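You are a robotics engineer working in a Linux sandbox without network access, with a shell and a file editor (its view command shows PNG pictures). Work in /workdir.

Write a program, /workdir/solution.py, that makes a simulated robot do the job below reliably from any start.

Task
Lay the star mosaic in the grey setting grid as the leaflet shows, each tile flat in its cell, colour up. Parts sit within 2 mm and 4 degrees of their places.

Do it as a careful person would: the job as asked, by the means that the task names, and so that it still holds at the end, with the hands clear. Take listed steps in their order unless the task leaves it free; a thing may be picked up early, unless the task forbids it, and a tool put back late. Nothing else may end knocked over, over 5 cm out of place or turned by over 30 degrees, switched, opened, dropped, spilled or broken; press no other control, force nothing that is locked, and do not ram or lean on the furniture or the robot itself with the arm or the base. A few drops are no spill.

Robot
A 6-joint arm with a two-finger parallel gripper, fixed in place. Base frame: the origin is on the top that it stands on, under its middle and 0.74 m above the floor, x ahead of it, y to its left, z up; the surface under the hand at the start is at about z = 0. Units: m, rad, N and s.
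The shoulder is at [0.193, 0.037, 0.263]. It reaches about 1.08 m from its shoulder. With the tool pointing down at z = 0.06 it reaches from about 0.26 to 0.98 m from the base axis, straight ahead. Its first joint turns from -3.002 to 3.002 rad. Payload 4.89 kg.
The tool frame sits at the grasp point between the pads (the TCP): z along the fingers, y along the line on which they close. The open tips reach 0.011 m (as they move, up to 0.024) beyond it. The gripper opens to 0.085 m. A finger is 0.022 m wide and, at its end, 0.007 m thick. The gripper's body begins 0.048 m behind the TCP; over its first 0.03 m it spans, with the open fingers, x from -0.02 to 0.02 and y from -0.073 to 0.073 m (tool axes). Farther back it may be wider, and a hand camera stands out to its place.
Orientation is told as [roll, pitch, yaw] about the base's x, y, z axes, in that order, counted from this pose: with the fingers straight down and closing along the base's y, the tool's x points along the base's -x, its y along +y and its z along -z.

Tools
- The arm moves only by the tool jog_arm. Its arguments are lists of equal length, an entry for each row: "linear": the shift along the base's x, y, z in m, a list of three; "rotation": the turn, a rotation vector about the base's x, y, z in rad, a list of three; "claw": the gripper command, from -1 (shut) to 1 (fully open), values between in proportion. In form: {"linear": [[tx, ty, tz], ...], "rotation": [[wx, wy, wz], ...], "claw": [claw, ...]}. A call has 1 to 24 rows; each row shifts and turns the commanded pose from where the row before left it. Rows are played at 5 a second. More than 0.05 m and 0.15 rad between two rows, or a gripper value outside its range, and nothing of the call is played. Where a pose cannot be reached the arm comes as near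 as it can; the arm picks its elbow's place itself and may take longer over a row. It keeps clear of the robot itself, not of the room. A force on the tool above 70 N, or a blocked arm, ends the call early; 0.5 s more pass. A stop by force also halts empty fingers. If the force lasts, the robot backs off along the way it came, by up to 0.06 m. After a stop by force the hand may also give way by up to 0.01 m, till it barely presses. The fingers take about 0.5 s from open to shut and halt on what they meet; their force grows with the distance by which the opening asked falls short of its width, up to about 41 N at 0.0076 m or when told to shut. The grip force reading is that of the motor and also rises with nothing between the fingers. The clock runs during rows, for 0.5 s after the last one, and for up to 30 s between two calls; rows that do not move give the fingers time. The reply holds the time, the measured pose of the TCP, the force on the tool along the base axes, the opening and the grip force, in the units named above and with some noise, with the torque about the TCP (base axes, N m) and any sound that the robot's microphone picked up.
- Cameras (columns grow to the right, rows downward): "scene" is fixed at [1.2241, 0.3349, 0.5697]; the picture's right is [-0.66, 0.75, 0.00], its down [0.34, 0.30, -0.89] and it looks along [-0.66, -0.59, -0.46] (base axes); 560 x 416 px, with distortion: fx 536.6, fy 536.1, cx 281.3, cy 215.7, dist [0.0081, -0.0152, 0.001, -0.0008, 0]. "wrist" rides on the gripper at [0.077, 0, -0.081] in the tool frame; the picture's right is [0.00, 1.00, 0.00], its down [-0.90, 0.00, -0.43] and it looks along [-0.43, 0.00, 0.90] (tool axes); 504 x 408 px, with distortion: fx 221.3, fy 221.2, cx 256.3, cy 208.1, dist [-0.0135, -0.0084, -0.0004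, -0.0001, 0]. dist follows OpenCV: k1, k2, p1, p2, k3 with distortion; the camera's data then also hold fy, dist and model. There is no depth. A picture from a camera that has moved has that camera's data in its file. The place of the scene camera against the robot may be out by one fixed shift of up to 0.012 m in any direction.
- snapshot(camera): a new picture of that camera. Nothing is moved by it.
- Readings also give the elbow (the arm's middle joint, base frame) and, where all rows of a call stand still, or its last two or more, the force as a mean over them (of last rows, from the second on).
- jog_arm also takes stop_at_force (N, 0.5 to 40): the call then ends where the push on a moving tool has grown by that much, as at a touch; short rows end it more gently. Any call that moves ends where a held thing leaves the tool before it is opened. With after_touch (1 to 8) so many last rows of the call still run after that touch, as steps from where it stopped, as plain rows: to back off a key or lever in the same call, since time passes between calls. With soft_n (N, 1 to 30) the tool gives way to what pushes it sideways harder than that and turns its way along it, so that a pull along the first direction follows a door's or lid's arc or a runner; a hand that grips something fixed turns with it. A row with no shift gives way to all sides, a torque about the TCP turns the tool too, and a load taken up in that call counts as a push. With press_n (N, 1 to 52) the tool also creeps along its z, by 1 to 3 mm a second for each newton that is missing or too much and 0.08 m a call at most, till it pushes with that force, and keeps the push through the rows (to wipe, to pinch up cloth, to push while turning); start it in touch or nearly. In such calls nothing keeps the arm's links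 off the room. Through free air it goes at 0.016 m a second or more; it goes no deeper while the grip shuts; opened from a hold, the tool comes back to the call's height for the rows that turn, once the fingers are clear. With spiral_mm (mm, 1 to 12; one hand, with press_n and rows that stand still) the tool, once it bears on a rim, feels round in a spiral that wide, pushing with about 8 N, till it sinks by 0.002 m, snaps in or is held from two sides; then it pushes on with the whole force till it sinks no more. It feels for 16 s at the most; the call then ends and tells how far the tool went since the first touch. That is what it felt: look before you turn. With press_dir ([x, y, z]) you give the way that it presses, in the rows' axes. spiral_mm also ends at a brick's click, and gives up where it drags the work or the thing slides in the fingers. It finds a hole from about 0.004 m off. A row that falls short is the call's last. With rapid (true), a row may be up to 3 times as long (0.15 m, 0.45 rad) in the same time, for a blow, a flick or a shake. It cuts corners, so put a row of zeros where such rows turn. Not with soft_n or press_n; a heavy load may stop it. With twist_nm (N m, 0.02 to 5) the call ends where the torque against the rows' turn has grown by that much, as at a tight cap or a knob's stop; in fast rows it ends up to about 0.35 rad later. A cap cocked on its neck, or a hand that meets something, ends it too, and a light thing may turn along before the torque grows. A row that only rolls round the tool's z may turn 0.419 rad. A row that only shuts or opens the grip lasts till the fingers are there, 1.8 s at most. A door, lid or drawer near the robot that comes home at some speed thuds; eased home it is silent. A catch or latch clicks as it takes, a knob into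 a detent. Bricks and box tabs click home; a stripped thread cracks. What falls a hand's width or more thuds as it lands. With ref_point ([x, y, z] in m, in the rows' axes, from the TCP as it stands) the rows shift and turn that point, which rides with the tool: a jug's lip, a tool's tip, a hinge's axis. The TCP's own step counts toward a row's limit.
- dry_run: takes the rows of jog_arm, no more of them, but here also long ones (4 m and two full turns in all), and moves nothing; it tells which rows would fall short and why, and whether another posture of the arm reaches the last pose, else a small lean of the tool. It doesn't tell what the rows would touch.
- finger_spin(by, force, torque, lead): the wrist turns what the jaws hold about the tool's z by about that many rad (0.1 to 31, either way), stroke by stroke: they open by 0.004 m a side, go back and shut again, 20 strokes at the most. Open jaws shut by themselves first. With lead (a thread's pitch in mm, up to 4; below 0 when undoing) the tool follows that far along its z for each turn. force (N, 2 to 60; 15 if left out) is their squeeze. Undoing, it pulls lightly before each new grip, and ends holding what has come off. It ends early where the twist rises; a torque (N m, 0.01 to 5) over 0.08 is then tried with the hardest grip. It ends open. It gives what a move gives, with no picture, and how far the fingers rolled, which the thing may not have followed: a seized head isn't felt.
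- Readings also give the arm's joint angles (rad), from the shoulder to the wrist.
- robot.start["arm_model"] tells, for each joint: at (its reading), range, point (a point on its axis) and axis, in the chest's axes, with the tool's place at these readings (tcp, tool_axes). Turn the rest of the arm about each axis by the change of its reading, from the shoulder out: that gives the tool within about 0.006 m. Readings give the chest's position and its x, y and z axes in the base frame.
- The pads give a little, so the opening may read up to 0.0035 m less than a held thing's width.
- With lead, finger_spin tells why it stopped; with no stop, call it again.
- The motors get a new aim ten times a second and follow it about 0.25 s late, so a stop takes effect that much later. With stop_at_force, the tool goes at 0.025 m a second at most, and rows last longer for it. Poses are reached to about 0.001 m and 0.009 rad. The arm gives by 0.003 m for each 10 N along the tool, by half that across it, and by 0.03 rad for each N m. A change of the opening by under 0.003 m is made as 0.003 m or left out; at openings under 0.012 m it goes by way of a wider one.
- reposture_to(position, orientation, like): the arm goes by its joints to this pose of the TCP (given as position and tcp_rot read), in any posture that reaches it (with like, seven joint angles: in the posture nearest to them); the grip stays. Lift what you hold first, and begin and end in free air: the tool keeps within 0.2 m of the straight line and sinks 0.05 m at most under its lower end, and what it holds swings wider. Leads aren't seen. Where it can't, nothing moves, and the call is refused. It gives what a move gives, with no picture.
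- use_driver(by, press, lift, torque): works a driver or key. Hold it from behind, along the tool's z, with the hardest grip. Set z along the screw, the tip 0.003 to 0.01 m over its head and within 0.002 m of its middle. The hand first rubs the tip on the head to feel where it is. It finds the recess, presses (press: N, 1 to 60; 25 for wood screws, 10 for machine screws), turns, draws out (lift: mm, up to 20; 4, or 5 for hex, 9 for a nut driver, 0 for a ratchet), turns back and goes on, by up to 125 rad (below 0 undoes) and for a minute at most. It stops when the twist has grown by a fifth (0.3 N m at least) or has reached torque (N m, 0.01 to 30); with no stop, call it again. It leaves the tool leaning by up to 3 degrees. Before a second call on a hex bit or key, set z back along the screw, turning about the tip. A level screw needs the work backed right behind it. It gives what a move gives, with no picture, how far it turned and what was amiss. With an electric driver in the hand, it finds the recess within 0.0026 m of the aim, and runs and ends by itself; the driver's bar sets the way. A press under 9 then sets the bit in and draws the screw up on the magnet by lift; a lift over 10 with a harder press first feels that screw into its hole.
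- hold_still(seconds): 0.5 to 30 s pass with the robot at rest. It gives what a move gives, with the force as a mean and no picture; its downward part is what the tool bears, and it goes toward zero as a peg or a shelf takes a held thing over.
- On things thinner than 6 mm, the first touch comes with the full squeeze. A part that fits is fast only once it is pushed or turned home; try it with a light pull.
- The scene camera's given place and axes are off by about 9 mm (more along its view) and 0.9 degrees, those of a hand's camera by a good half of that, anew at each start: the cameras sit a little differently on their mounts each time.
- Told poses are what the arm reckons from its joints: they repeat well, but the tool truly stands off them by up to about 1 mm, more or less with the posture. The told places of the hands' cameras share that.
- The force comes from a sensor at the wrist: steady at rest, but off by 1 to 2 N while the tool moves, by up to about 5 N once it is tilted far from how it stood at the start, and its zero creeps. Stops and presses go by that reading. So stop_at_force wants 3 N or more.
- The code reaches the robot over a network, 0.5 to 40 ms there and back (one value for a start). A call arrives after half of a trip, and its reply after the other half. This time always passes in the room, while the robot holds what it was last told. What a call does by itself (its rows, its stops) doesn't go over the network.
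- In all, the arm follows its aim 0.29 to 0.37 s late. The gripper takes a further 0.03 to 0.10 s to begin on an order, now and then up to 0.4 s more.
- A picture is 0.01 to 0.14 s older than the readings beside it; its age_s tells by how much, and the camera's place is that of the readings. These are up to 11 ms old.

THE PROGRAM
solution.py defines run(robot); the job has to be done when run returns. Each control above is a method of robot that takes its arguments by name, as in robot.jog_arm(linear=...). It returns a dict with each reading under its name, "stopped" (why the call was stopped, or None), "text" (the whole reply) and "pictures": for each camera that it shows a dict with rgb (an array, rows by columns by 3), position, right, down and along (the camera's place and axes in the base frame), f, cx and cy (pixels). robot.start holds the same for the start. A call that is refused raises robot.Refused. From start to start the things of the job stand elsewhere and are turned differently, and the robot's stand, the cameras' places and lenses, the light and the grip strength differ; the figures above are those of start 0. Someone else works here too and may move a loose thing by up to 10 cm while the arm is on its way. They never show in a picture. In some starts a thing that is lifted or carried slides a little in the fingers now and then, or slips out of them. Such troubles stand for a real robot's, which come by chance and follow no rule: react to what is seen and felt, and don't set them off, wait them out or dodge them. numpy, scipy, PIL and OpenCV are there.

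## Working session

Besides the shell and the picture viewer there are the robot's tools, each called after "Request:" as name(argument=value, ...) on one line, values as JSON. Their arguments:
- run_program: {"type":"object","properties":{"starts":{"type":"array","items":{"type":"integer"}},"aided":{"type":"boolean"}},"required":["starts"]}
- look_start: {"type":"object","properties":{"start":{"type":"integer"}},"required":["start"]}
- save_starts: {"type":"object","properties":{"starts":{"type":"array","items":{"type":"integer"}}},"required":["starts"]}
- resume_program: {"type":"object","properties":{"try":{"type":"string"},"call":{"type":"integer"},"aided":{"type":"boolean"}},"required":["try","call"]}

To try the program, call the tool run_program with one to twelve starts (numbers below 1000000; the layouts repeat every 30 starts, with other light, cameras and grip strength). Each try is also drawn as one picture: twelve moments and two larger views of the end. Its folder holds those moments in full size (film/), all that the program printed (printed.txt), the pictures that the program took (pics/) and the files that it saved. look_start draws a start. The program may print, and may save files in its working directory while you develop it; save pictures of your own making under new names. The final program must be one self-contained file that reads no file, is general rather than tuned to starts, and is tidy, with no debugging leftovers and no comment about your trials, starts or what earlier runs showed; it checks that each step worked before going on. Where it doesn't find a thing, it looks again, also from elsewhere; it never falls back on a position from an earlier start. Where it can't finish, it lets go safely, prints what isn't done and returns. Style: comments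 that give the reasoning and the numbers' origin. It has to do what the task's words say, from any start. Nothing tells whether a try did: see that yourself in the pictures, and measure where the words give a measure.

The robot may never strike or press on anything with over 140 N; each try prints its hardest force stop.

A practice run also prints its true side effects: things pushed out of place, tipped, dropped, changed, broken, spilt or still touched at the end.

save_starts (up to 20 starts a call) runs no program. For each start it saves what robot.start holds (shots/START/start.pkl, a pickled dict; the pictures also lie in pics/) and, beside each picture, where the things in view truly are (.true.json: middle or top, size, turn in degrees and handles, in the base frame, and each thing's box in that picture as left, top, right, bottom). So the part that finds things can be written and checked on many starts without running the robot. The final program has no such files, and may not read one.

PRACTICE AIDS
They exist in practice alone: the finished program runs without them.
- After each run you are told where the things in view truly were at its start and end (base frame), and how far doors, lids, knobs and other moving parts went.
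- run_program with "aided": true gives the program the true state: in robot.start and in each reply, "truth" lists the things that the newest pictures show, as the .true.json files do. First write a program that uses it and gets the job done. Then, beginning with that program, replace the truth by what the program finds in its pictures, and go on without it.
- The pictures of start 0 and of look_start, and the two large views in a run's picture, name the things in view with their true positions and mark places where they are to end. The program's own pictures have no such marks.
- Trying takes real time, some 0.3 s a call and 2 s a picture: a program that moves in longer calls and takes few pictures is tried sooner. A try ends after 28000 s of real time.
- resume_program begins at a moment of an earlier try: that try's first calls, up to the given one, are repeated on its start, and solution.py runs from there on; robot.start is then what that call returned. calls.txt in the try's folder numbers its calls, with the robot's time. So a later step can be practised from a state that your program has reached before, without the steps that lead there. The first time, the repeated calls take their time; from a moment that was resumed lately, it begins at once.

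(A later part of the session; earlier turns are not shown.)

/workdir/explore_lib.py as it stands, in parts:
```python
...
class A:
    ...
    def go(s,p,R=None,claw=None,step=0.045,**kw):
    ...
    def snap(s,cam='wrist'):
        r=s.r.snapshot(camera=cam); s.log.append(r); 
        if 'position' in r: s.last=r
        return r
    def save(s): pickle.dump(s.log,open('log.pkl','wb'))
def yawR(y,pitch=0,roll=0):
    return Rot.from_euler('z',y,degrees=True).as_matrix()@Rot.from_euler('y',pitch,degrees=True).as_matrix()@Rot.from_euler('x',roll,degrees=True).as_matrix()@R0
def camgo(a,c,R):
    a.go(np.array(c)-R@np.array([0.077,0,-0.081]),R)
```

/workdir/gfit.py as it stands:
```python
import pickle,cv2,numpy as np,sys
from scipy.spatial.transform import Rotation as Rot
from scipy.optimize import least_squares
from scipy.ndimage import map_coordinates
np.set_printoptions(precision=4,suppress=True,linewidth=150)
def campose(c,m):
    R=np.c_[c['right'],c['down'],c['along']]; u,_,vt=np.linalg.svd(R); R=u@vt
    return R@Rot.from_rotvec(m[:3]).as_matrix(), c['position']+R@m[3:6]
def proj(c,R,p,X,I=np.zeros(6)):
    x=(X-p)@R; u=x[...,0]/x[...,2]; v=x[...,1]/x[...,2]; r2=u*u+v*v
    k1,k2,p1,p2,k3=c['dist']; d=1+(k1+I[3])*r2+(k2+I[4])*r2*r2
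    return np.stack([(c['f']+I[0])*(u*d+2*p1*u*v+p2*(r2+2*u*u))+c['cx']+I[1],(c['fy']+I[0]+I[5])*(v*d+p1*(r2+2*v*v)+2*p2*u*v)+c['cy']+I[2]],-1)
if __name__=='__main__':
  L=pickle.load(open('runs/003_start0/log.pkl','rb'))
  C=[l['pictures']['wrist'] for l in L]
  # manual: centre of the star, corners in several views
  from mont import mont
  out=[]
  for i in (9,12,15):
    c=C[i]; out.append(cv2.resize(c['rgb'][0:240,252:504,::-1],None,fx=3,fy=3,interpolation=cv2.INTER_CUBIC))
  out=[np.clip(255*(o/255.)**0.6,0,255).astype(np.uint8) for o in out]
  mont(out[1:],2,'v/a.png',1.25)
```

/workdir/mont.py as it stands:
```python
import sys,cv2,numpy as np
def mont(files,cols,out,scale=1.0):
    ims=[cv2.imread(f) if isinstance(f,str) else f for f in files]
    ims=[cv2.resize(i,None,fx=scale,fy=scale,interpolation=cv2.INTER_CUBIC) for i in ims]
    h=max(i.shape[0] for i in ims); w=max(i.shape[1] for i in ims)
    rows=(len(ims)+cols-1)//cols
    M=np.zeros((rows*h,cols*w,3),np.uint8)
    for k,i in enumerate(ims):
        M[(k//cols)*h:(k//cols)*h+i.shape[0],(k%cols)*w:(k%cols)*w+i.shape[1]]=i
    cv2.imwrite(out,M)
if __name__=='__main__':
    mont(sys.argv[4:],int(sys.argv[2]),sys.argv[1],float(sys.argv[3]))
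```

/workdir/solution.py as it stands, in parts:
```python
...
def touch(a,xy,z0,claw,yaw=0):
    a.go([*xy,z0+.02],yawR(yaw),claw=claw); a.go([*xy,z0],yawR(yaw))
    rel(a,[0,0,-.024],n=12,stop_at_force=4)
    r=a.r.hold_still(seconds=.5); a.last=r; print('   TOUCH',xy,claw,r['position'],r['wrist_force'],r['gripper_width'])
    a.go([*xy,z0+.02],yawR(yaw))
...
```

```bash
cd /workdir; cat > gfit3.py <<'E'
from gfit import *
L=pickle.load(open(sys.argv[1],'rb'))
C=[l['pictures']['wrist'] for l in L if 'wrist' in l['pictures']]
names='a rb rt zf zt F Fo zo Wo zW bias'.split()
d0=np.array([.046,.00097,.0004,.025,.029,.0995,.112,.025,.12,.02,0])
def ribs(a,F):
    h=a/2**.5; H=a+h
    S=[((0,0),(a,0)),((0,0),(h,h)),((a,0),(H,h)),((a,0),(H,-h)),((h,h),(H,h)),((h,h),(h,H)),((H,-h),(H,h)),((H,h),(H,H)),((H,-H),(H,-h)),((F,-H),(F,-h)),((F,-h),(F,h)),((F,h),(F,H))]
    return np.array(S)
rot=[np.array([[np.cos(t),-np.sin(t)],[np.sin(t),np.cos(t)]]) for t in np.arange(4)*np.pi/2]
def pts(d):
    a,rb,rt,zf,zt,F,Fo,zo,Wo,zW,_=d
    A=[];B=[];N=[];K=[]
    def add(p,q,n,o1,z1,o2,z2,kind,m):
        t=np.linspace(.25,.75,m) if m<9 else np.linspace(.08,.92,m)
        P=p+t[:,None]*(q-p)
        for r in rot:
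            A.append(np.c_[(P+n*o1)@r.T,np.full(m,z1)]);B.append(np.c_[(P+n*o2)@r.T,np.full(m,z2)]);N.append(np.tile(np.r_[r@n,0],(m,1)));K.extend([kind]*m)
    for p,q in ribs(a,F):
        e=(q-p)/np.linalg.norm(q-p); n=np.array([-e[1],e[0]])
        for s in (1,-1): add(p,q,s*n,rb,zf,rt,zt,0,6)
    x=np.array([1.,0]);p=np.array([0,-.075]);q=-p
    add(p*1.3,q*1.3,x,Fo,zo,Fo,zo,3,16)
    add(p*1.4,q*1.4,x,Wo,zW,Wo,zW,4,16)
    return np.vstack(A),np.vstack(B),np.vstack(N),np.array(K)
def model(x,c,G=None):
    A,B,N,K=G or pts(x[9:20]); Rg=Rot.from_euler('z',x[8]).as_matrix(); t=np.r_[x[6:8],0]
    R,p=campose(c,x[:6]); I=x[20:26]
    A=A@Rg.T+t;B=B@Rg.T+t;N=N@Rg.T;T=np.cross(N,[0,0,1])
    a=proj(c,R,p,A,I);b=proj(c,R,p,B,I)
    tt=proj(c,R,p,A+T*1e-3,I)-a; n=np.c_[-tt[:,1],tt[:,0]]; n/=np.linalg.norm(n,axis=1)[:,None]
    n*=np.sign(((proj(c,R,p,A+N*1e-3,I)-a)*n).sum(1))[:,None]
    top=((b-a)*n).sum(1)>0
    facing=((p-A)*N).sum(1)
    ok=np.where(K>=3,facing<-.01,True)
    return np.where(top[:,None],b,a)+n*x[19]*np.where(K>=3,-1,1)[:,None],n,K,ok,top
x=np.r_[-.009,.002,-.01,.0023,-.0046,.003,.484,-.338,np.radians(1),d0,np.zeros(6)]
for it,rng in enumerate([6,3,2,2,1.5,1.5]):
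    obs=[]
    for c in C:
        u,n,K,ok,top=model(x,c)
        g=c['rgb'].astype(float).mean(2); bl=c['rgb'][:,:,2].astype(float)
        s=np.arange(-rng-1,rng+1.01,.25); U=u[:,None]+s[None,:,None]*n[:,None]
        pr=np.where((K==3)[:,None],map_coordinates(bl,[U[...,1],U[...,0]],order=3),map_coordinates(g,[U[...,1],U[...,0]],order=3))
        gr=(pr[:,4:]-pr[:,:-4])*np.where(K>=3,-1,1)[:,None]; s=s[2:-2]
        k=gr[:,1:-1].argmax(1)+1; r=np.arange(len(k)); y0,y1,y2=gr[r,k-1],gr[r,k],gr[r,k+1]
        off=s[k]+.25*.5*(y0-y2)/np.minimum(y0-2*y1+y2,-1e-6)
        ok&=(y1>8)&(y1>=y0)&(y1>=y2)&(u[:,0]>5)&(u[:,0]<498)&(u[:,1]>5)&(u[:,1]<250)
        obs.append((ok,u+off[:,None]*n,n))
    free=np.r_[0:9] if it<2 else np.r_[0:20] if len(sys.argv)<3 else np.r_[0:26]
    def res(y):
        z=x.copy(); z[free]=y; o=[]; G=pts(z[9:20])
        for c,(ok,m,n) in zip(C,obs):
            u,_,K,_,top=model(z,c,G); o.append((((m-u)*n).sum(1))[ok])
        return np.concatenate(o)
    r=least_squares(res,x[free],loss='soft_l1',f_scale=max(.2,rng/8),x_scale='jac'); x[free]=r.x
print('mount',x[:6],'grid',x[6:8],np.degrees(x[8]),np.median(abs(r.fun))); print(dict(zip(names,np.round(x[9:20]*1000,2).tolist())),x[20:])
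G=pts(x[9:20])
for i,(c,(ok,m,n)) in enumerate(zip(C,obs)):
    def f(y):
        c2=dict(c); Q=Rot.from_rotvec(y[:3]).as_matrix(); g=np.r_[x[6:8],.03]
        for k in('right','down','along'): c2[k]=Q@c[k]
        c2['position']=g+Q@(c['position']-g)+y[3:]
        return ((m-model(x,c2,G)[0])*n).sum(1)[ok]
    r=least_squares(f,np.zeros(6),loss='soft_l1',f_scale=.2,x_scale='jac')
    print(i,ok.sum(),np.round(np.median(abs(f(np.zeros(6)))),2),np.round(np.median(abs(r.fun)),2),np.round(r.x*1000,2))
E
python3 gfit3.py runs/004_start0/log.pkl I 2>&1 | head -2;python3 gfit3.py runs/004_start0/log.pkl
```

```text
mount [-0.0061 -0.0011 -0.0064  0.0027 -0.0043  0.0049] grid [ 0.483  -0.3373] 1.329831474345708 0.19224312193117465
{'a': 46.02, 'rb': 1.01, 'rt': 0.66, 'zf': 23.21, 'zt': 27.16, 'F': 99.58, 'Fo': 109.98, 'zo': 22.87, 'Wo': 119.8, 'zW': 18.3, 'bias': -103.9} [-0.4713 -0.3768 -0.5999  0.0017 -0.0009  0.1082]
mount [-0.0081 -0.0004 -0.0065  0.0028 -0.0042  0.0047] grid [ 0.483  -0.3373] 1.3325770366729055 0.19546253252043175
{'a': 46.0, 'rb': 1.01, 'rt': 0.63, 'zf': 23.19, 'zt': 27.15, 'F': 99.54, 'Fo': 109.91, 'zo': 22.88, 'Wo': 119.71, 'zW': 18.33, 'bias': -88.96} [0. 0. 0. 0. 0. 0.]
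0 671 0.17 0.11 [-5.81 -2.39 -0.14 -0.23  0.35  0.2 ]
1 671 0.15 0.13 [-6.17 -2.77  0.01 -0.07  0.22  0.27]
2 500 0.29 0.18 [-3.42  0.38  0.    0.05 -0.04  0.08]
3 498 0.33 0.19 [-3.97 -0.24 -0.16  0.12 -0.04  0.02]
4 214 0.18 0.17 [-4.44  0.16 -1.4  -0.06  0.13  0.03]
5 217 0.2 0.13 [-4.32  0.44 -1.53 -0.11  0.1  -0.05]
6 372 0.49 0.15 [-2.09  1.15 -0.15 -0.33 -0.12  0.1 ]
7 371 0.18 0.14 [-1.17  0.13  0.29  0.03  0.2  -0.09]
8 380 0.17 0.15 [-2.42 -0.03 -0.13 -0.05  0.19 -0.02]
9 376 0.27 0.17 [-3.22 -0.14 -0.28  0.17  0.26 -0.07]
10 393 0.24 0.17 [-0.72  0.58  0.1   0.11 -0.08  0.03]
11 384 0.19 0.15 [-0.49  0.79 -0.19  0.05 -0.07 -0.01]
12 409 0.16 0.12 [ 0.63 -0.56  0.68  0.09 -0.02  0.01]
13 411 0.15 0.12 [ 0.58 -0.65  0.22  0.03 -0.02  0.09]
14 392 0.21 0.16 [ 0.73 -2.67 -0.31 -0.19  0.13  0.05]
15 393 0.17 0.15 [ 0.92 -2.79 -0.25 -0.14  0.09  0.03]
16 426 0.23 0.17 [-0.83 -2.4   0.23 -0.1  -0.08 -0.02]
17 425 0.21 0.17 [-0.75 -2.52  0.25 -0.09 -0.04  0.03]
18 340 0.17 0.17 [-1.31 -3.5  -0.14 -0.08  0.08 -0.11]
19 339 0.15 0.14 [-2.01 -3.36 -0.5  -0.1   0.19 -0.07]
20 366 0.18 0.16 [-3.99 -1.07 -0.11 -0.05 -0.01  0.08]
21 366 0.19 0.16 [-4.07 -0.93  0.16 -0.04  0.    0.08]
22 410 0.18 0.12 [ 0.63 -1.03  0.29  0.    0.06 -0.12]
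23 410 0.21 0.12 [ 0.38 -0.88  0.41 -0.01  0.01 -0.19]
24 360 0.22 0.12 [-1.05 -0.61  0.44  0.16  0.01  0.15]
25 357 0.22 0.14 [-0.94 -0.18  0.03  0.16 -0.01  0.11]
26 357 0.13 0.11 [ 1.76 -1.58 -0.63 -0.1  -0.03 -0.07]
27 352 0.13 0.11 [ 1.74 -1.38 -0.63 -0.11 -0.02 -0.11]
28 149 0.34 0.13 [-4.18 -0.45  0.46 -0.26 -0.09  0.35]
29 147 0.17 0.15 [-5.44 -1.94  0.22 -0.2  -0.02  0.32]
30 156 0.19 0.14 [-2.29  0.42 -0.43  0.04  0.12  0.17]
31 154 0.15 0.14 [-1.32  0.28 -0.77 -0.11 -0.02  0.05]
```

```bash
cd /workdir; cat explore_lib.py > solution.py; cat >> solution.py <<'E'
def fk(m,q):
    R=np.eye(3);t=np.zeros(3)
    for a,p,ax,v in zip(m['at'],m['point'],m['axis'],q):
        Q=Rot.from_rotvec(np.array(ax)*(v-a)).as_matrix(); p=np.array(p)
        t=t+R@(p-Q@p); R=R@Q
    return R@np.array(m['tcp'])+t, R@np.array(m['tool_axes']).T
def run(robot):
    a=A(robot); m=robot.start['arm_model']; st={'p':a.p,'R':a.R}
    def to(ways,**kw):
        lin=[];rot=[]
        for p,R,n in ways:
            d=p-st['p']; w=Rot.from_matrix(R@st['R'].T).as_rotvec()
            n=n or int(max(1,np.ceil(np.linalg.norm(d)/.045),np.ceil(np.linalg.norm(w)/0.14)))
            lin+=[list(d/n)]*n; rot+=[list(w/n)]*n; st['p']=p; st['R']=R
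        a.last=robot.jog_arm(linear=lin,rotation=rot,claw=[1]*len(lin),**kw)
        return np.r_[(a.p-st['p']),Rot.from_matrix(a.R@st['R'].T).as_rotvec()]*1000
    to([(np.array([.34,-.3,.3]),a.R,0)])
    rng=np.random.default_rng(0); out={}
    for k in range(12):
        p=np.array([.484,-.3,.1])+rng.uniform(-.06,.06,3)*[1,1,.3]; R=yawR(rng.uniform(-60,0))
        def rec(n,e): out.setdefault(n,[]).append(e)
        rec('plain',to([(p,R,0)])); q=np.array(a.last['joint angles'])
        for name,amp,n in (('w1',1,1),('w2',2,1),('w.6',.6,1),('w2n2',2,2),('w4',4,1)):
            dq=amp*np.array([.005,-.005,0,.005,.02,.02,.02]); p0,R1=fk(m,q); p1,R2=fk(m,q+dq)
            if k==0: print(p1-p0)
            rec(name,to([(p+p1-p0,R2@R1.T@R,1),(p+p1-p0,R2@R1.T@R,1),(p,R,n)]))
        rec('down',to([(p-[0,0,.02],R,4)]))
        rec('up',to([(p,R,1)]))
        rec('downf',to([(p-[0,0,.02],R,4)],stop_at_force=10))
    np.set_printoptions(precision=2,suppress=True,linewidth=150)
    for n,e in out.items(): e=np.array(e); print(n,e.mean(0),e.std(0))
    print(np.array(out['w1'])); print(np.array(out['down']))
E
```

```text
(no output)
```

Request:
run_program(starts=[0])

```text
start 0: the program ran to its end; ended at 148 s after 109 calls; force stops 0; side effects: none; picture: runs/005_start0/film.png
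truly, at the start (base frame, m): mosaic setting grid middle [0.484, -0.338, 0.014], turned -179.0 degrees; diamond tile middle [0.686, -0.26, 0.017], turned 58.0 degrees; diamond tile middle [0.758, -0.48, 0.017], turned 177.0 degrees; diamond tile middle [0.822, -0.375, 0.017], turned -179.0 degrees; diamond tile middle [0.903, -0.395, 0.017], turned -90.0 degrees; diamond tile middle [0.694, -0.48, 0.017], turned -178.0 degrees; diamond tile middle [0.758, -0.375, 0.017], turned 177.0 degrees; diamond tile middle [0.839, -0.463, 0.017], turned 86.0 degrees; diamond tile middle [0.94, -0.332, 0.014], turned 91.0 degrees; triangle tile middle [0.788, -0.206, 0.008], turned 92.0 degrees; triangle tile middle [0.763, -0.274, 0.017], turned 177.0 degrees; triangle tile middle [0.694, -0.337, 0.017], turned 80.0 degrees; triangle tile middle [0.878, -0.208, 0.011], turned -3.0 degrees; square tile middle [0.103, -0.283, 0.017], turned 50.0 degrees; square tile middle [0.177, -0.275, 0.017], turned 177.0 degrees; square tile middle [0.243, -0.275, 0.017], turned -179.0 degrees
truly, at the end (base frame, m): mosaic setting grid middle [0.484, -0.338, 0.014], turned -179.0 degrees; diamond tile middle [0.686, -0.26, 0.017], turned 58.0 degrees; diamond tile middle [0.758, -0.48, 0.017], turned 177.0 degrees; diamond tile middle [0.822, -0.375, 0.017], turned -179.0 degrees; diamond tile middle [0.903, -0.395, 0.017], turned -90.0 degrees; diamond tile middle [0.694, -0.48, 0.017], turned -178.0 degrees; diamond tile middle [0.758, -0.375, 0.017], turned 177.0 degrees; diamond tile middle [0.839, -0.463, 0.017], turned 86.0 degrees; diamond tile middle [0.94, -0.332, 0.014], turned 91.0 degrees; triangle tile middle [0.788, -0.206, 0.008], turned 92.0 degrees; triangle tile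 middle [0.763, -0.274, 0.017], turned 177.0 degrees; triangle tile middle [0.694, -0.337, 0.017], turned 80.0 degrees; triangle tile middle [0.878, -0.208, 0.011], turned -3.0 degrees; square tile middle [0.103, -0.283, 0.017], turned 50.0 degrees; square tile middle [0.177, -0.275, 0.017], turned 177.0 degrees; square tile middle [0.243, -0.275, 0.017], turned -179.0 degrees
[-0.00022209 -0.00313335  0.00309517]
[-0.0004342  -0.00623484  0.00637341]
[-0.00013467 -0.00188344  0.00183507]
[-0.0004342  -0.00623484  0.00637341]
[-0.00084453 -0.01231452  0.01347356]
plain [ 0.17 -0.42 -0.38 -0.74  0.29 -1.29] [0.4  0.34 0.27 2.68 2.62 2.32]
w1 [ 0.19 -0.55 -0.33  0.83 -0.22 -0.29] [0.25 0.34 0.29 1.4  1.81 2.24]
w2 [ 0.11 -0.62  0.    0.35 -0.97 -1.62] [0.28 0.48 0.25 1.57 1.89 1.48]
w.6 [ 0.15 -0.73 -0.16  0.23  0.23 -0.87] [0.27 0.2  0.33 1.47 1.75 1.06]
w2n2 [ 0.15 -0.61 -0.23 -1.99 -0.4  -2.29] [0.36 0.4  0.26 1.62 1.83 2.12]
w4 [ 0.16 -0.41  0.12 -1.36 -0.19 -2.04] [0.22 0.32 0.37 2.11 2.61 1.94]
down [ 0.14 -0.48 -0.36 -0.51  0.34 -1.29] [0.21 0.26 0.36 2.08 2.41 2.22]
up [ 0.04 -0.36 -0.49 -1.06 -0.45 -1.29] [0.27 0.27 0.43 2.29 2.63 2.22]
downf [ 0.23 -0.55 -0.23 -0.51  0.34 -1.29] [0.28 0.24 0.38 2.08 2.41 2.22]
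[[ 0.36 -1.07  0.42  1.03 -1.72 -2.11]
 [ 0.61 -0.03 -0.44  0.96 -0.28  2.27]
 [ 0.37 -0.21 -0.47  1.59  3.24  0.33]
 [ 0.51 -0.93 -0.27  1.52  1.3   1.25]
 [-0.08 -0.78 -0.39  0.57  0.82  2.56]
 [ 0.2  -0.41 -0.64 -2.38 -3.37 -0.54]
 [ 0.25 -0.74 -0.3  -1.    0.02 -5.93]
 [ 0.33 -0.36 -0.78  2.8   0.41  0.92]
 [-0.11 -0.68 -0.51  0.    0.   -0.69]
 [-0.   -0.04 -0.13  1.41  0.16 -2.49]
 [ 0.02 -0.42 -0.19  2.82  0.26  0.34]
 [-0.19 -0.93 -0.28  0.69 -3.54  0.6 ]]
[[ 0.46 -0.27 -0.18 -0.34  4.46 -3.11]
 [ 0.01 -0.23 -0.74 -2.48 -1.36  2.27]
 [ 0.17 -0.71 -0.57  2.23  0.14 -4.67]
 [ 0.31 -0.83 -0.67 -1.08  4.34 -1.74]
 [ 0.32 -0.68 -0.19  0.    0.   -2.44]
 [-0.2  -0.91 -0.94  1.86 -0.72 -0.54]
 [ 0.25 -0.54 -0.6   1.92 -4.04 -0.93]
 [ 0.33 -0.26 -0.68 -3.21  2.39 -2.08]
 [-0.11 -0.08 -0.01  1.33  1.5  -3.69]
 [ 0.1  -0.24  0.07  0.    0.   -2.48]
 [-0.18 -0.42 -0.09 -1.91 -2.31  2.34]
 [ 0.21 -0.63  0.22 -4.46 -0.31  1.59]]
```

```bash
cd /workdir
python3 - <<'E'
from gfit import *
from mont import mont
L=pickle.load(open('runs/003_start0/log.pkl','rb')); C=[l['pictures']['wrist'] for l in L]
m=np.array([-0.0081,-0.0004,-0.0065,0.0028,-0.0042,0.0047])
def tri(obs):
    def f(X): return np.concatenate([proj(C[i],*campose(C[i],m),X)-np.array(u)/1.25 for i,u in obs])
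    r=least_squares(f,[.4,-.6,.05]); return r.x,np.round(r.cost,1)
print(tri([(1,(228,191)),(2,(93,192)),(5,(124,85)),(6,(242,84))]))
print(tri([(3,(482,193)),(2,(615,197)),(5,(576,90)),(4,(461,88))]))
# top corner: ray of view 6 and start picture
d=pickle.load(open('shots/0/start.pkl','rb')); sc=d['pictures']['scene']
def f(X): return np.r_[proj(C[6],*campose(C[6],m),X)-np.array([208,462])/1.25, proj(sc,*campose(sc,np.zeros(6)),X)-[226,61]]
r=least_squares(f,[.3,-.7,.2]); print(r.x,r.cost)
out=[]
for s,b in ((2,(240,0,380,110)),(4,(280,0,420,130)),(12,(200,0,340,120)),(23,(250,0,390,120))):
    im=cv2.imread(f'shots/{s}/pics/000_scene.png')[b[1]:b[3],b[0]:b[2]]; out.append(cv2.resize(np.clip(255*(im/255.)**.6,0,255).astype(np.uint8),None,fx=3,fy=3,interpolation=cv2.INTER_CUBIC))
for s in (0,2,3,5):
    d=pickle.load(open(f'shots/{s}/start.pkl','rb')); sc=d['pictures']['scene']; im=sc['rgb'][:,:,::-1].copy()
    for z,col in((.08,(0,255,255)),(.11,(0,255,0))):
        P=np.array([[.17,.15,z],[.17,-.15,z],[-.2,-.15,z],[-.2,.15,z]])
        cv2.polylines(im,[proj(sc,*campose(sc,np.zeros(6)),P).astype(np.int32)],True,col,1)
    out.append(cv2.resize(im,None,fx=.85,fy=.85))
mont(out,4,'v/a.png')
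E
```

```text
(array([ 0.289 , -0.5385,  0.0037]), np.float64(0.1))
(array([ 0.7121, -0.5396,  0.    ]), np.float64(0.7))
[ 0.2898 -0.6879  0.2666] 73.55078602764232
```

View /workdir/v/a.png

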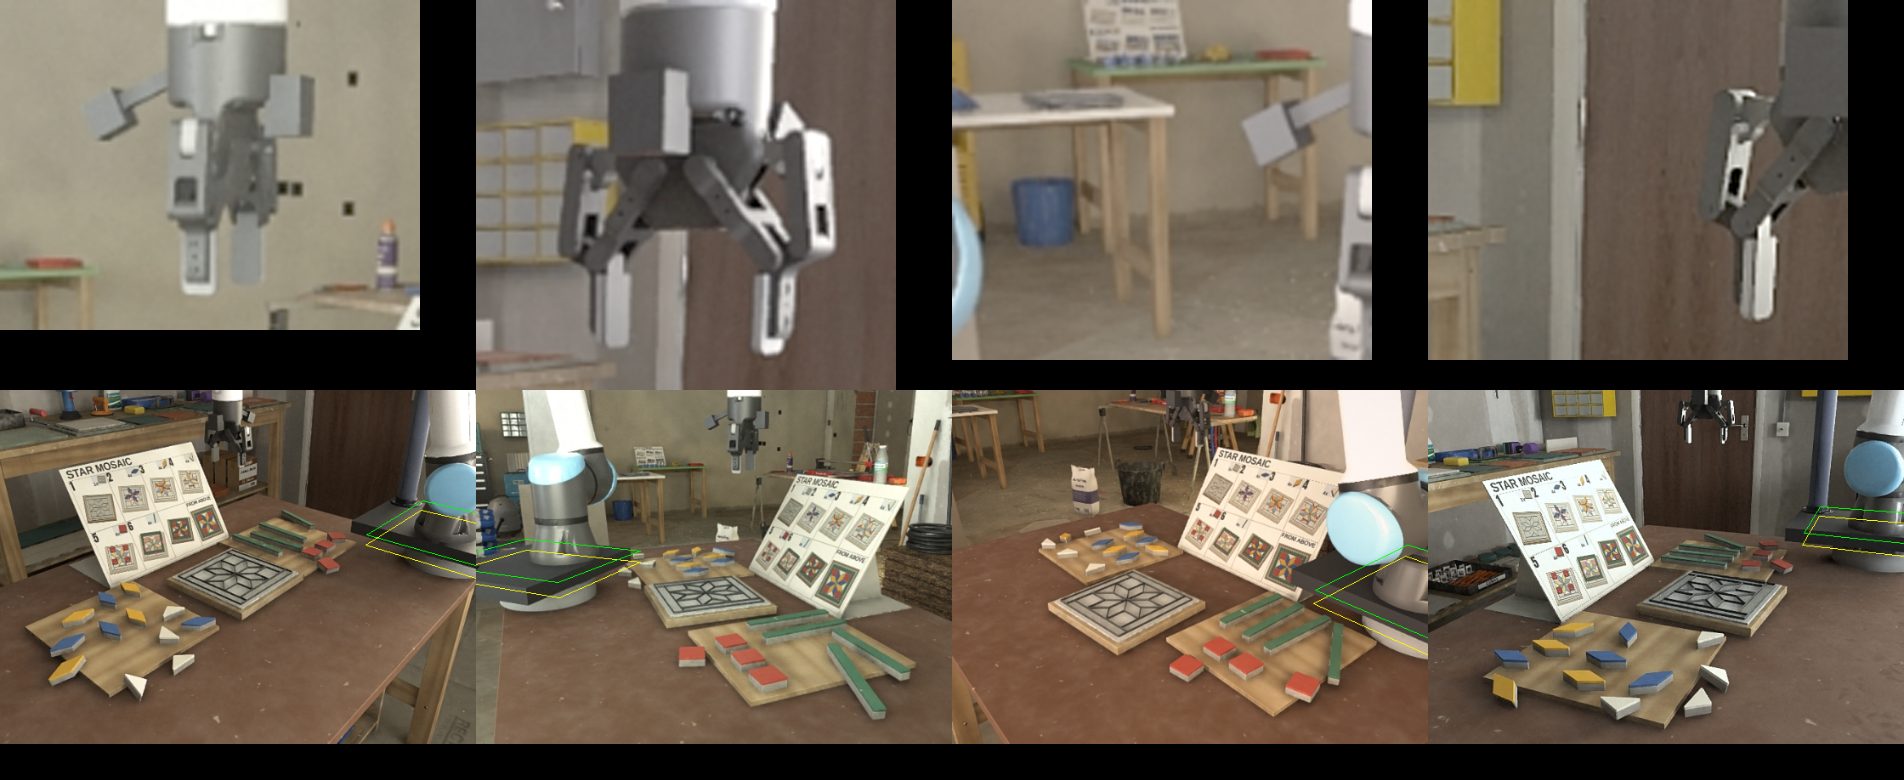

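```bash
cd /workdir
mkdir -p parts; cat > parts/10_geometry.py <<'E'
"""Lay the star mosaic: 24 tiles into the setting grid, in the leaflet's order.

The ribs of the grid are only 4 mm high and the tiles stand 3 mm apart, so no finger fits
between two of them. Each tile is therefore pinched by its top few millimetres, measured in
the hand against the grid in one picture, lowered until the fingers are just over its
neighbours, and let go into its cell. All measuring is done with the wrist camera, whose
mount is first calibrated on the grid. Units: m, rad, N.
"""
import cv2
import numpy as np
from scipy.ndimage import map_coordinates
from scipy.optimize import least_squares
from scipy.spatial.transform import Rotation

UP = np.array([0.0, 0.0, 1.0])


def turn(vector):
    return Rotation.from_rotvec(vector).as_matrix()


def turn_z(angle):
    return turn(angle * UP)


def turn_of(matrix):
    return Rotation.from_matrix(matrix).as_rotvec()


def unit(vector):
    return vector / np.maximum(np.linalg.norm(vector, axis=-1, keepdims=True), 1e-12)


def wrap(angle, period=2 * np.pi):
    return (angle + period / 2) % period - period / 2


def at_height(xy, z):
    xy = np.asarray(xy, float)[..., :2]
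    return np.concatenate([xy, np.full(xy.shape[:-1] + (1,), z)], -1)


def box(xs, ys, zs):
    return np.array([[x, y, z] for x in xs for y in ys for z in zs], float)


class Pose:
    """A rigid placement; `a @ b` chains two, `a(points)` carries points out of its frame."""

    def __init__(self, R, p):
        self.R, self.p = R, np.array(p, float)

    def __matmul__(self, other):
        return Pose(self.R @ other.R, self(other.p))

    def __call__(self, points):
        return np.asarray(points) @ self.R.T + self.p

    def inverse(self):
        return Pose(self.R.T, -self.p @ self.R)

    def shifted(self, shift):
        return Pose(self.R, self.p + shift)

    def nudged(self, step):
        """Turned by step[:3] and shifted by step[3:6], both in its own axes."""
        return Pose(self.R @ turn(step[:3]), self(step[3:6]))

    @property
    def tilt(self):
        """The angle between its z axis and the vertical line."""
        return np.arccos(min(1.0, abs(self.R[2, 2])))


def flat_pose(p, yaw):
    return Pose(turn_z(yaw), p)


# ---------------------------------------------------------------- the hand (maker's figures)
TOOL_DOWN = np.diag([-1.0, 1.0, -1.0])
MAX_OPENING = 0.085
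PAD_HALF, PAD_THICK, PAD_LONG = 0.011, 0.007, 0.0375
CAMERA_LEAN = np.arcsin(0.43)
CAMERA_ON_TOOL = Pose(turn([0, -CAMERA_LEAN, 0]) @ turn_z(np.pi / 2), [0.077, 0, -0.0806])


def tip_reach(opening):
    """How far the finger tips stand beyond the TCP. They swing on 57 mm links, which gives
    the stated 11 mm when fully open and 24 mm at the most, near 12 mm of opening."""
    link = 0.05715
    return 0.0243 - link + np.sqrt(link ** 2 - (opening / 2 - 0.006) ** 2)


def hand_boxes(opening):
    """Pads, then their linkages, as corner points in the tool frame."""
    tip, half = tip_reach(opening), opening / 2
    pads = [box((-PAD_HALF, PAD_HALF), (s * half, s * (half + PAD_THICK)), (tip - PAD_LONG, tip))
            for s in (1, -1)]
    links = [np.vstack([
        box((-0.014, 0.014), (s * (half + 0.003), s * (half + 0.015)), (tip - 0.022,)),
        box((-0.02, 0.02), (s * half, s * (half + 0.031)), (tip - 0.042,)),
        box((-0.02, 0.02), (s * 0.005, s * 0.073), (-0.075,))]) for s in (1, -1)]
    return pads + links


# ---------------------------------------------------------------- the grid and the tiles
# The grid's frame lies in the middle of its floor. The star is made of 45 degree rhombi of
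# side 46 mm; that fixes every cell but the 21 mm wide border. The tiles are 3 mm smaller
# than their cells. Ribs, plate and wooden base were measured with the camera and by touch.
SIDE = 0.046
SLANT = SIDE / np.sqrt(2)
INNER = SIDE + SLANT
OUTER = INNER + 0.021
RIB_FOOT, RIB_TOP, RIB_HIGH = 0.0010, 0.0006, 0.004
PLATE_HALF, WOOD_HALF, WOOD_BELOW = 0.110, 0.120, 0.0049
FLOOR_Z = 0.0245
TILE_THICK, GLAZE_THICK, BOARD_THICK = 0.016, 0.003, 0.009
JOINT = 0.003
QUARTERS = [turn_z(k * np.pi / 2) for k in range(4)]

# One quarter of the ribs; the other three are the same, turned.
RIBS = np.array([
    [(0, 0), (SIDE, 0)], [(0, 0), (SLANT, SLANT)],
    [(SIDE, 0), (INNER, SLANT)], [(SIDE, 0), (INNER, -SLANT)],
    [(SLANT, SLANT), (INNER, SLANT)], [(SLANT, SLANT), (SLANT, INNER)],
    [(INNER, -INNER), (INNER, -SLANT)], [(INNER, -SLANT), (INNER, SLANT)],
    [(INNER, SLANT), (INNER, INNER)], [(INNER, INNER), (OUTER, INNER)],
    [(OUTER, -INNER), (OUTER, -SLANT)], [(OUTER, -SLANT), (OUTER, SLANT)],
    [(OUTER, SLANT), (OUTER, INNER)]])


class Kind:
    """One sort of tile. Its frame lies in the coloured face, z out of it, at the point that
    is gripped, with y along the line on which the fingers close."""

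    def __init__(self, name, rgb, cell, closing, symmetry, grips):
        self.name, self.rgb = name, np.array(rgb, float)
        corners = at_height(cell, 0.0)
        normals = np.cross(unit(np.roll(corners, -1, 0) - corners), UP)
        before = np.roll(normals, 1, 0)
        corners -= JOINT / 2 * (normals + before) / (1 + (normals * before).sum(1))[:, None]
        corners = corners @ turn_z(closing - np.pi / 2)
        middle = (corners.max(0) + corners.min(0)) / 2
        self.corners = corners - middle
        first = flat_pose(turn_z(closing - np.pi / 2) @ middle + TILE_THICK * UP,
                          closing - np.pi / 2)
        self.cells = [Pose(quarter, np.zeros(3)) @ first for quarter in QUARTERS]
        self.symmetry = symmetry
        self.grips = grips
        self.width = np.ptp(self.corners[:, 1])
        self.radius = np.linalg.norm(self.corners, axis=1).max()
        self.area = cv2.contourArea(np.float32(self.corners[:, :2] * 1000)) / 1e6
        self.solid = np.vstack([self.corners, self.corners - TILE_THICK * UP])


# The leaflet's steps 2 to 6, each with its cell in the first quarter (corners anticlockwise).
# In its view from above, blue lies anticlockwise of each axis and yellow clockwise of it.
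KINDS = [
    Kind("blue diamond", (55, 80, 125), [(0, 0), (SIDE, 0), (INNER, SLANT), (SLANT, SLANT)],
         np.pi / 2, 2, [0, 45, 180, 225]),
    Kind("yellow diamond", (195, 145, 45), [(0, 0), (SLANT, SLANT), (SLANT, INNER), (0, SIDE)],
         3 * np.pi / 4, 2, [0, 45, 180, 225]),
    Kind("white triangle", (200, 190, 165), [(SIDE, 0), (INNER, -SLANT), (INNER, SLANT)],
         0.0, 1, [0, 180]),
    Kind("red square", (150, 55, 45),
         [(SLANT, SLANT), (INNER, SLANT), (INNER, INNER), (SLANT, INNER)],
         0.0, 4, [0, 90, 180, 270]),
    Kind("green bar", (60, 100, 70),
         [(INNER, -INNER), (OUTER, -INNER), (OUTER, OUTER), (INNER, OUTER)], 0.0, 2, [0, 180]),
]
E
python3 - <<'E'
import cv2
im=cv2.imread('/workdir/runs/003_start0/pics/026_wrist.png'); print(im.shape)
E
```

```text
(408, 504, 3)
```

```bash
cd /workdir; sed -i 's/\[(INNER, INNER), (OUTER, INNER)\],$/[(INNER, INNER), (INNER, OUTER)],/' parts/10_geometry.py; grep -n "INNER, OUTER)\]" parts/10_geometry.py; python3 - <<'E'
import json,pickle
import numpy as np
for s in range(30):
    T=json.load(open(f'shots/{s}/pics/000_scene.true.json'))['things']+json.load(open(f'shots/{s}/pics/000_wrist.true.json'))['things']
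    T=list({tuple(t['centre']):t for t in T}.values())
    r=np.array([np.hypot(t['centre'][0]-.06,t['centre'][1]) for t in T]); o=np.argsort(r)
    print(s,np.round(r[o[-3:]],3),T[o[-1]]['name'][:3],T[o[-1]]['tilt'],'| near',T[o[0]]['centre'][:2],round(r[o[0]],3),[ (t['name'],t['centre'],t['foot_top_z']) for t in T if t['tilt']>34])
m=pickle.load(open('shots/0/start.pkl','rb'))['arm_model']; P=np.array(m['point']); print(np.linalg.norm(np.diff(P,axis=0),axis=1))
E
```

```text
127:    [(INNER, SLANT), (INNER, INNER)], [(INNER, INNER), (INNER, OUTER)],
169:         [(INNER, -INNER), (OUTER, -INNER), (OUTER, OUTER), (INNER, OUTER)], 0.0, 2, [0, 180]),
0 [0.906 0.931 0.941] dia 11 | near [0.103, -0.283] 0.286 []
1 [0.879 0.923 0.94 ] dia 16 | near [0.177, -0.175] 0.211 []
2 [0.534 0.55  0.595] squ 0 | near [0.151, 0.137] 0.164 []
3 [0.905 0.93  0.933] tri 0 | near [0.345, -0.029] 0.286 []
4 [0.844 0.889 0.957] tri 27 | near [0.13, -0.245] 0.255 []
5 [0.869 0.924 0.957] dia 19 | near [0.19, -0.214] 0.25 []
6 [0.871 0.953 1.   ] dia 14 | near [0.187, -0.301] 0.327 []
7 [0.923 0.923 0.955] dia 0 | near [0.055, -0.308] 0.308 []
8 [0.867 0.868 0.99 ] dia 27 | near [0.193, -0.275] 0.305 []
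9 [0.538 0.572 0.574] squ 0 | near [0.118, 0.192] 0.201 []
10 [0.915 0.926 0.955] dia 0 | near [0.108, -0.276] 0.28 []
11 [0.903 0.929 0.992] dia 25 | near [0.246, -0.208] 0.279 []
12 [0.521 0.542 0.665] squ 20 | near [0.167, 0.242] 0.265 []
13 [0.901 0.97  0.999] dia 0 | near [0.177, -0.275] 0.299 []
14 [0.935 0.949 0.989] dia 26 | near [0.11, -0.275] 0.28 []
15 [0.901 0.901 0.955] dia 0 | near [0.083, -0.289] 0.29 []
16 [0.843 0.884 0.928] dia 10 | near [0.044, -0.256] 0.256 []
17 [0.475 0.494 0.534] squ 0 | near [0.158, 0.134] 0.166 [('triangle tile', [0.158, 0.134, 0.014], [0.0, 0.028])]
18 [0.875 0.916 0.962] dia 0 | near [0.172, -0.228] 0.254 []
19 [0.817 0.818 0.91 ] dia 0 | near [0.077, -0.275] 0.276 []
20 [0.834 0.839 0.921] dia 12 | near [0.142, -0.238] 0.252 []
21 [0.955 0.983 1.023] tri 37 | near [0.088, -0.284] 0.285 [('triangle tile', [0.931, -0.537, 0.012], [-0.012, 0.036])]
22 [0.545 0.636 0.693] squ 0 | near [0.209, 0.078] 0.168 []
23 [0.907 0.919 0.967] dia 0 | near [0.252, -0.208] 0.283 []
24 [0.827 0.837 0.893] dia 0 | near [0.257, -0.072] 0.21 []
25 [0.921 0.963 1.004] dia 19 | near [0.165, -0.3] 0.318 []
26 [0.563 0.592 0.699] bor 0 | near [0.29, 0.088] 0.246 []
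27 [0.818 0.884 0.926] dia 20 | near [0.204, -0.201] 0.247 []
28 [0.818 0.865 0.913] dia 10 | near [0.276, -0.022] 0.217 []
29 [0.635 0.691 0.774] dia 0 | near [0.154, -0.234] 0.252 []
[0.13805072 0.         0.44474193 0.39198921 0.12703448 0.14139282]
```

```bash
cd /workdir
cat explore_lib.py > solution.py; cat >> solution.py <<'E'
def run(robot):
    a=A(robot)
    def dry(p,R,show=False):
        d=np.array(p)-a.p; w=Rot.from_matrix(R@a.R.T).as_rotvec(); n=8
        r=robot.dry_run(linear=[list(d/n)]*n,rotation=[list(w/n)]*n,claw=[0]*n)
        if show: print({k:v for k,v in r.items()})
        return r
    a.go([.3,.3,.4])
    camgo(a,[.3,.2,.4],yawR(0,25.4)); a.snap()
    a.go([.33,.15,.25],yawR(0)); a.snap()
    a.go([.4,-.1,.3],yawR(0)); camgo(a,[.25,-.25,.4],yawR(0,25.4)); a.snap()
    a.go([.4,-.1,.3],yawR(0)); a.go([.33,.15,.15],yawR(0)); a.snap()
    dry([.33,.15,.1],yawR(0),True)
    dry([.158,.134,.04],yawR(0),True)
    dry([1.,.134,.04],yawR(0),True)
    a.go([.33,.15,.15],yawR(90)); a.go([.33,.15,.15],yawR(170));
    a.go([.3,.15,.12],yawR(170,-20)); a.snap()
    for x in (.26,.24,.22,.2,.18,.158):
        print(x,[ (l,dry([x,.134,.04],yawR(170,-l))['text'][:70]) for l in (0,20,40)])
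    a.save()
E
```

```text
(no output)
```

Request:
run_program(starts=[17])

```text
start 17: the program ran to its end; ended at 20 s after 36 calls; force stops 0; side effects: none; picture: runs/006_start17/film.png
truly, at the start (base frame, m): mosaic setting grid middle [0.352, 0.051, 0.014], turned -135.0 degrees; diamond tile middle [0.269, 0.261, 0.017], turned -43.0 degrees; diamond tile middle [0.298, 0.381, 0.017], turned -48.0 degrees; diamond tile middle [0.179, 0.352, 0.017], turned -44.0 degrees; diamond tile middle [0.208, 0.471, 0.017], turned -46.0 degrees; diamond tile middle [0.344, 0.335, 0.017], turned -43.0 degrees; diamond tile middle [0.224, 0.306, 0.017], turned -48.0 degrees; diamond tile middle [0.073, 0.284, 0.017], turned 79.0 degrees; diamond tile middle [0.102, 0.447, 0.014], turned -110.0 degrees; triangle tile middle [0.106, 0.196, 0.008], turned -135.0 degrees; triangle tile middle [0.15, 0.238, 0.017], turned -48.0 degrees; triangle tile middle [0.158, 0.134, 0.014], turned -115.0 degrees; triangle tile middle [0.052, 0.391, 0.012], turned -146.0 degrees; square tile middle [0.458, -0.172, 0.008], turned -142.0 degrees; square tile middle [0.565, -0.175, 0.017], turned -48.0 degrees; square tile middle [0.517, -0.128, 0.017], turned -44.0 degrees
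truly, at the end (base frame, m): mosaic setting grid middle [0.352, 0.051, 0.014], turned -135.0 degrees; diamond tile middle [0.269, 0.261, 0.017], turned -43.0 degrees; diamond tile middle [0.298, 0.381, 0.017], turned -48.0 degrees; diamond tile middle [0.179, 0.352, 0.017], turned -44.0 degrees; diamond tile middle [0.208, 0.471, 0.017], turned -46.0 degrees; diamond tile middle [0.344, 0.335, 0.017], turned -43.0 degrees; diamond tile middle [0.224, 0.306, 0.017], turned -48.0 degrees; diamond tile middle [0.073, 0.284, 0.017], turned 79.0 degrees; diamond tile middle [0.102, 0.447, 0.014], turned -110.0 degrees; triangle tile middle [0.106, 0.196, 0.008], turned -135.0 degrees; triangle tile middle [0.15, 0.238, 0.017], turned -48.0 degrees; triangle tile middle [0.158, 0.134, 0.014], turned -115.0 degrees; triangle tile middle [0.052, 0.391, 0.012], turned -146.0 degrees; square tile middle [0.458, -0.172, 0.008], turned -142.0 degrees; square tile middle [0.565, -0.175, 0.017], turned -48.0 degrees; square tile middle [0.517, -0.128, 0.017], turned -44.0 degrees
h': '', 'pictures': {}}
{'stopped': None, 'text': "would fall short: row 3, 4, 5, 6, 7, 8 (row 3: the arm would meet the robot's body; short by 0.011 m and 0.0 rad; no clear posture reaches the last pose from here; it does with the tool turned by [-0.367, 0.367, 0.0] rad about the base axes)", 'would fall short': "row 3, 4, 5, 6, 7, 8 (row 3: the arm would meet the robot's body; short by 0.011 m and 0.0 rad; no clear posture reaches the last pose from here; it does with the tool turned by [-0.367, 0.367, 0.0] rad about the base axes)", 'pictures': {}}
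{'stopped': None, 'text': 'would fall short: row 8 (row 8: joint 3 at its end (1 is at the shoulder); short by 0.023 m and 0.0 rad; no clear posture reaches the last pose from here; it does with the tool turned by [0.367, -0.367, 0.0] rad about the base axes)', 'would fall short': 'row 8 (row 8: joint 3 at its end (1 is at the shoulder); short by 0.023 m and 0.0 rad; no clear posture reaches the last pose from here; it does with the tool turned by [0.367, -0.367, 0.0] rad about the base axes)', 'pictures': {}}
go [0.33 0.15 0.15] [0.3307, 0.1485, 0.1495] [0.0, -0.002, 1.567] 15.2 [-0.2, -0.7, 0.3] 0.0852 []
go [0.33 0.15 0.15] [0.3296, 0.1501, 0.1494] [0.004, 0.004, 2.967] 18.1 [-0.1, -0.1, 0.1] 0.0852 []
go [0.3  0.15 0.12] [0.2991, 0.1498, 0.1209] [-0.005, -0.354, 2.969] 19.5 [0.8, 0.2, 0.3] 0.0852 []
0.26 [(0, "would fall short: row 6, 7, 8 (row 6: the arm would meet the robot's b"), (20, 'every row is in reach'), (40, 'every row is in reach')]
0.24 [(0, "would fall short: row 6, 7, 8 (row 6: the arm would meet the robot's b"), (20, 'every row is in reach'), (40, 'every row is in reach')]
0.22 [(0, "would fall short: row 5, 6, 7, 8 (row 5: the arm would meet the robot'"), (20, "would fall short: row 8 (row 8: the arm would meet the robot's body; s"), (40, 'every row is in reach')]
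0.2 [(0, "would fall short: row 5, 6, 7, 8 (row 5: the arm would meet the robot'"), (20, "would fall short: row 7, 8 (row 7: the arm would meet the robot's body"), (40, 'every row is in reach')]
0.18 [(0, 'would fall short: row 4, 5, 6, 7, 8 (row 4: the arm would meet the rob'), (20, "would fall short: row 6, 7, 8 (row 6: the arm would meet the robot's b"), (40, 'every row is in reach')]
0.158 [(0, 'would fall short: row 4, 5, 6, 7, 8 (row 4: the arm would meet the rob'), (20, "would fall short: row 6, 7, 8 (row 6: the arm would meet the robot's b"), (40, 'would fall short: row 8 (row 8: joint 6 at its end (1 is at the should')]
```

```bash
cd /workdir; grep -v "^0\." runs/006_start17/printed.txt | cut -c1-160 | head -12; python3 - <<'E'
from gfit import *
from mont import mont
L=pickle.load(open('runs/006_start17/log.pkl','rb')); C=[l['pictures']['wrist'] for l in L]
C.append(pickle.load(open('shots/17/start.pkl','rb'))['pictures']['scene'])
mont([c['rgb'][:,:,::-1] for c in C],3,'v/a.png',1.1)
E
```

```text
go [0.3 0.3 0.4] [0.3002, 0.3, 0.4] [0.005, -0.002, -0.002] 1.5 [-0.7, -0.2, -0.5] 0.0852 []
go [0.3348 0.2    0.2938] [0.3343, 0.2003, 0.2934] [0.002, 0.445, -0.002] 3.0 [1.3, 0.3, 0.0] 0.0852 []
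go [0.33 0.15 0.25] [0.3303, 0.1492, 0.2502] [-0.004, 0.005, -0.004] 4.5 [-0.3, -0.5, 0.2] 0.0852 []
go [ 0.4 -0.1  0.3] [0.3998, -0.0994, 0.3005] [-0.002, -0.004, 0.004] 6.5 [0.2, 0.7, -0.3] 0.0852 []
go [ 0.2848 -0.25    0.2938] [0.2847, -0.2502, 0.2935] [0.002, 0.44, 0.0] 8.2 [0.4, 0.4, 0.5] 0.0852 []
go [ 0.4 -0.1  0.3] [0.4002, -0.0998, 0.3006] [-0.002, 0.007, 0.004] 9.8 [-0.6, -0.2, 0.5] 0.0852 []
go [0.33 0.15 0.15] [0.3299, 0.1507, 0.15] [0.002, -0.002, 0.002] 12.1 [-0.4, -0.4, 1.0] 0.0852 []
{'stopped': None, 'text': 'every row is in reach', 'every row is in reach': '', 'pictures': {}}
{'stopped': None, 'text': "would fall short: row 3, 4, 5, 6, 7, 8 (row 3: the arm would meet the robot's body; short by 0.011 m and 0.0 rad; no clear posture re
{'stopped': None, 'text': 'would fall short: row 8 (row 8: joint 3 at its end (1 is at the shoulder); short by 0.023 m and 0.0 rad; no clear posture reaches the
go [0.33 0.15 0.15] [0.3307, 0.1485, 0.1495] [0.0, -0.002, 1.567] 15.2 [-0.2, -0.7, 0.3] 0.0852 []
go [0.33 0.15 0.15] [0.3296, 0.1501, 0.1494] [0.004, 0.004, 2.967] 18.1 [-0.1, -0.1, 0.1] 0.0852 []
```

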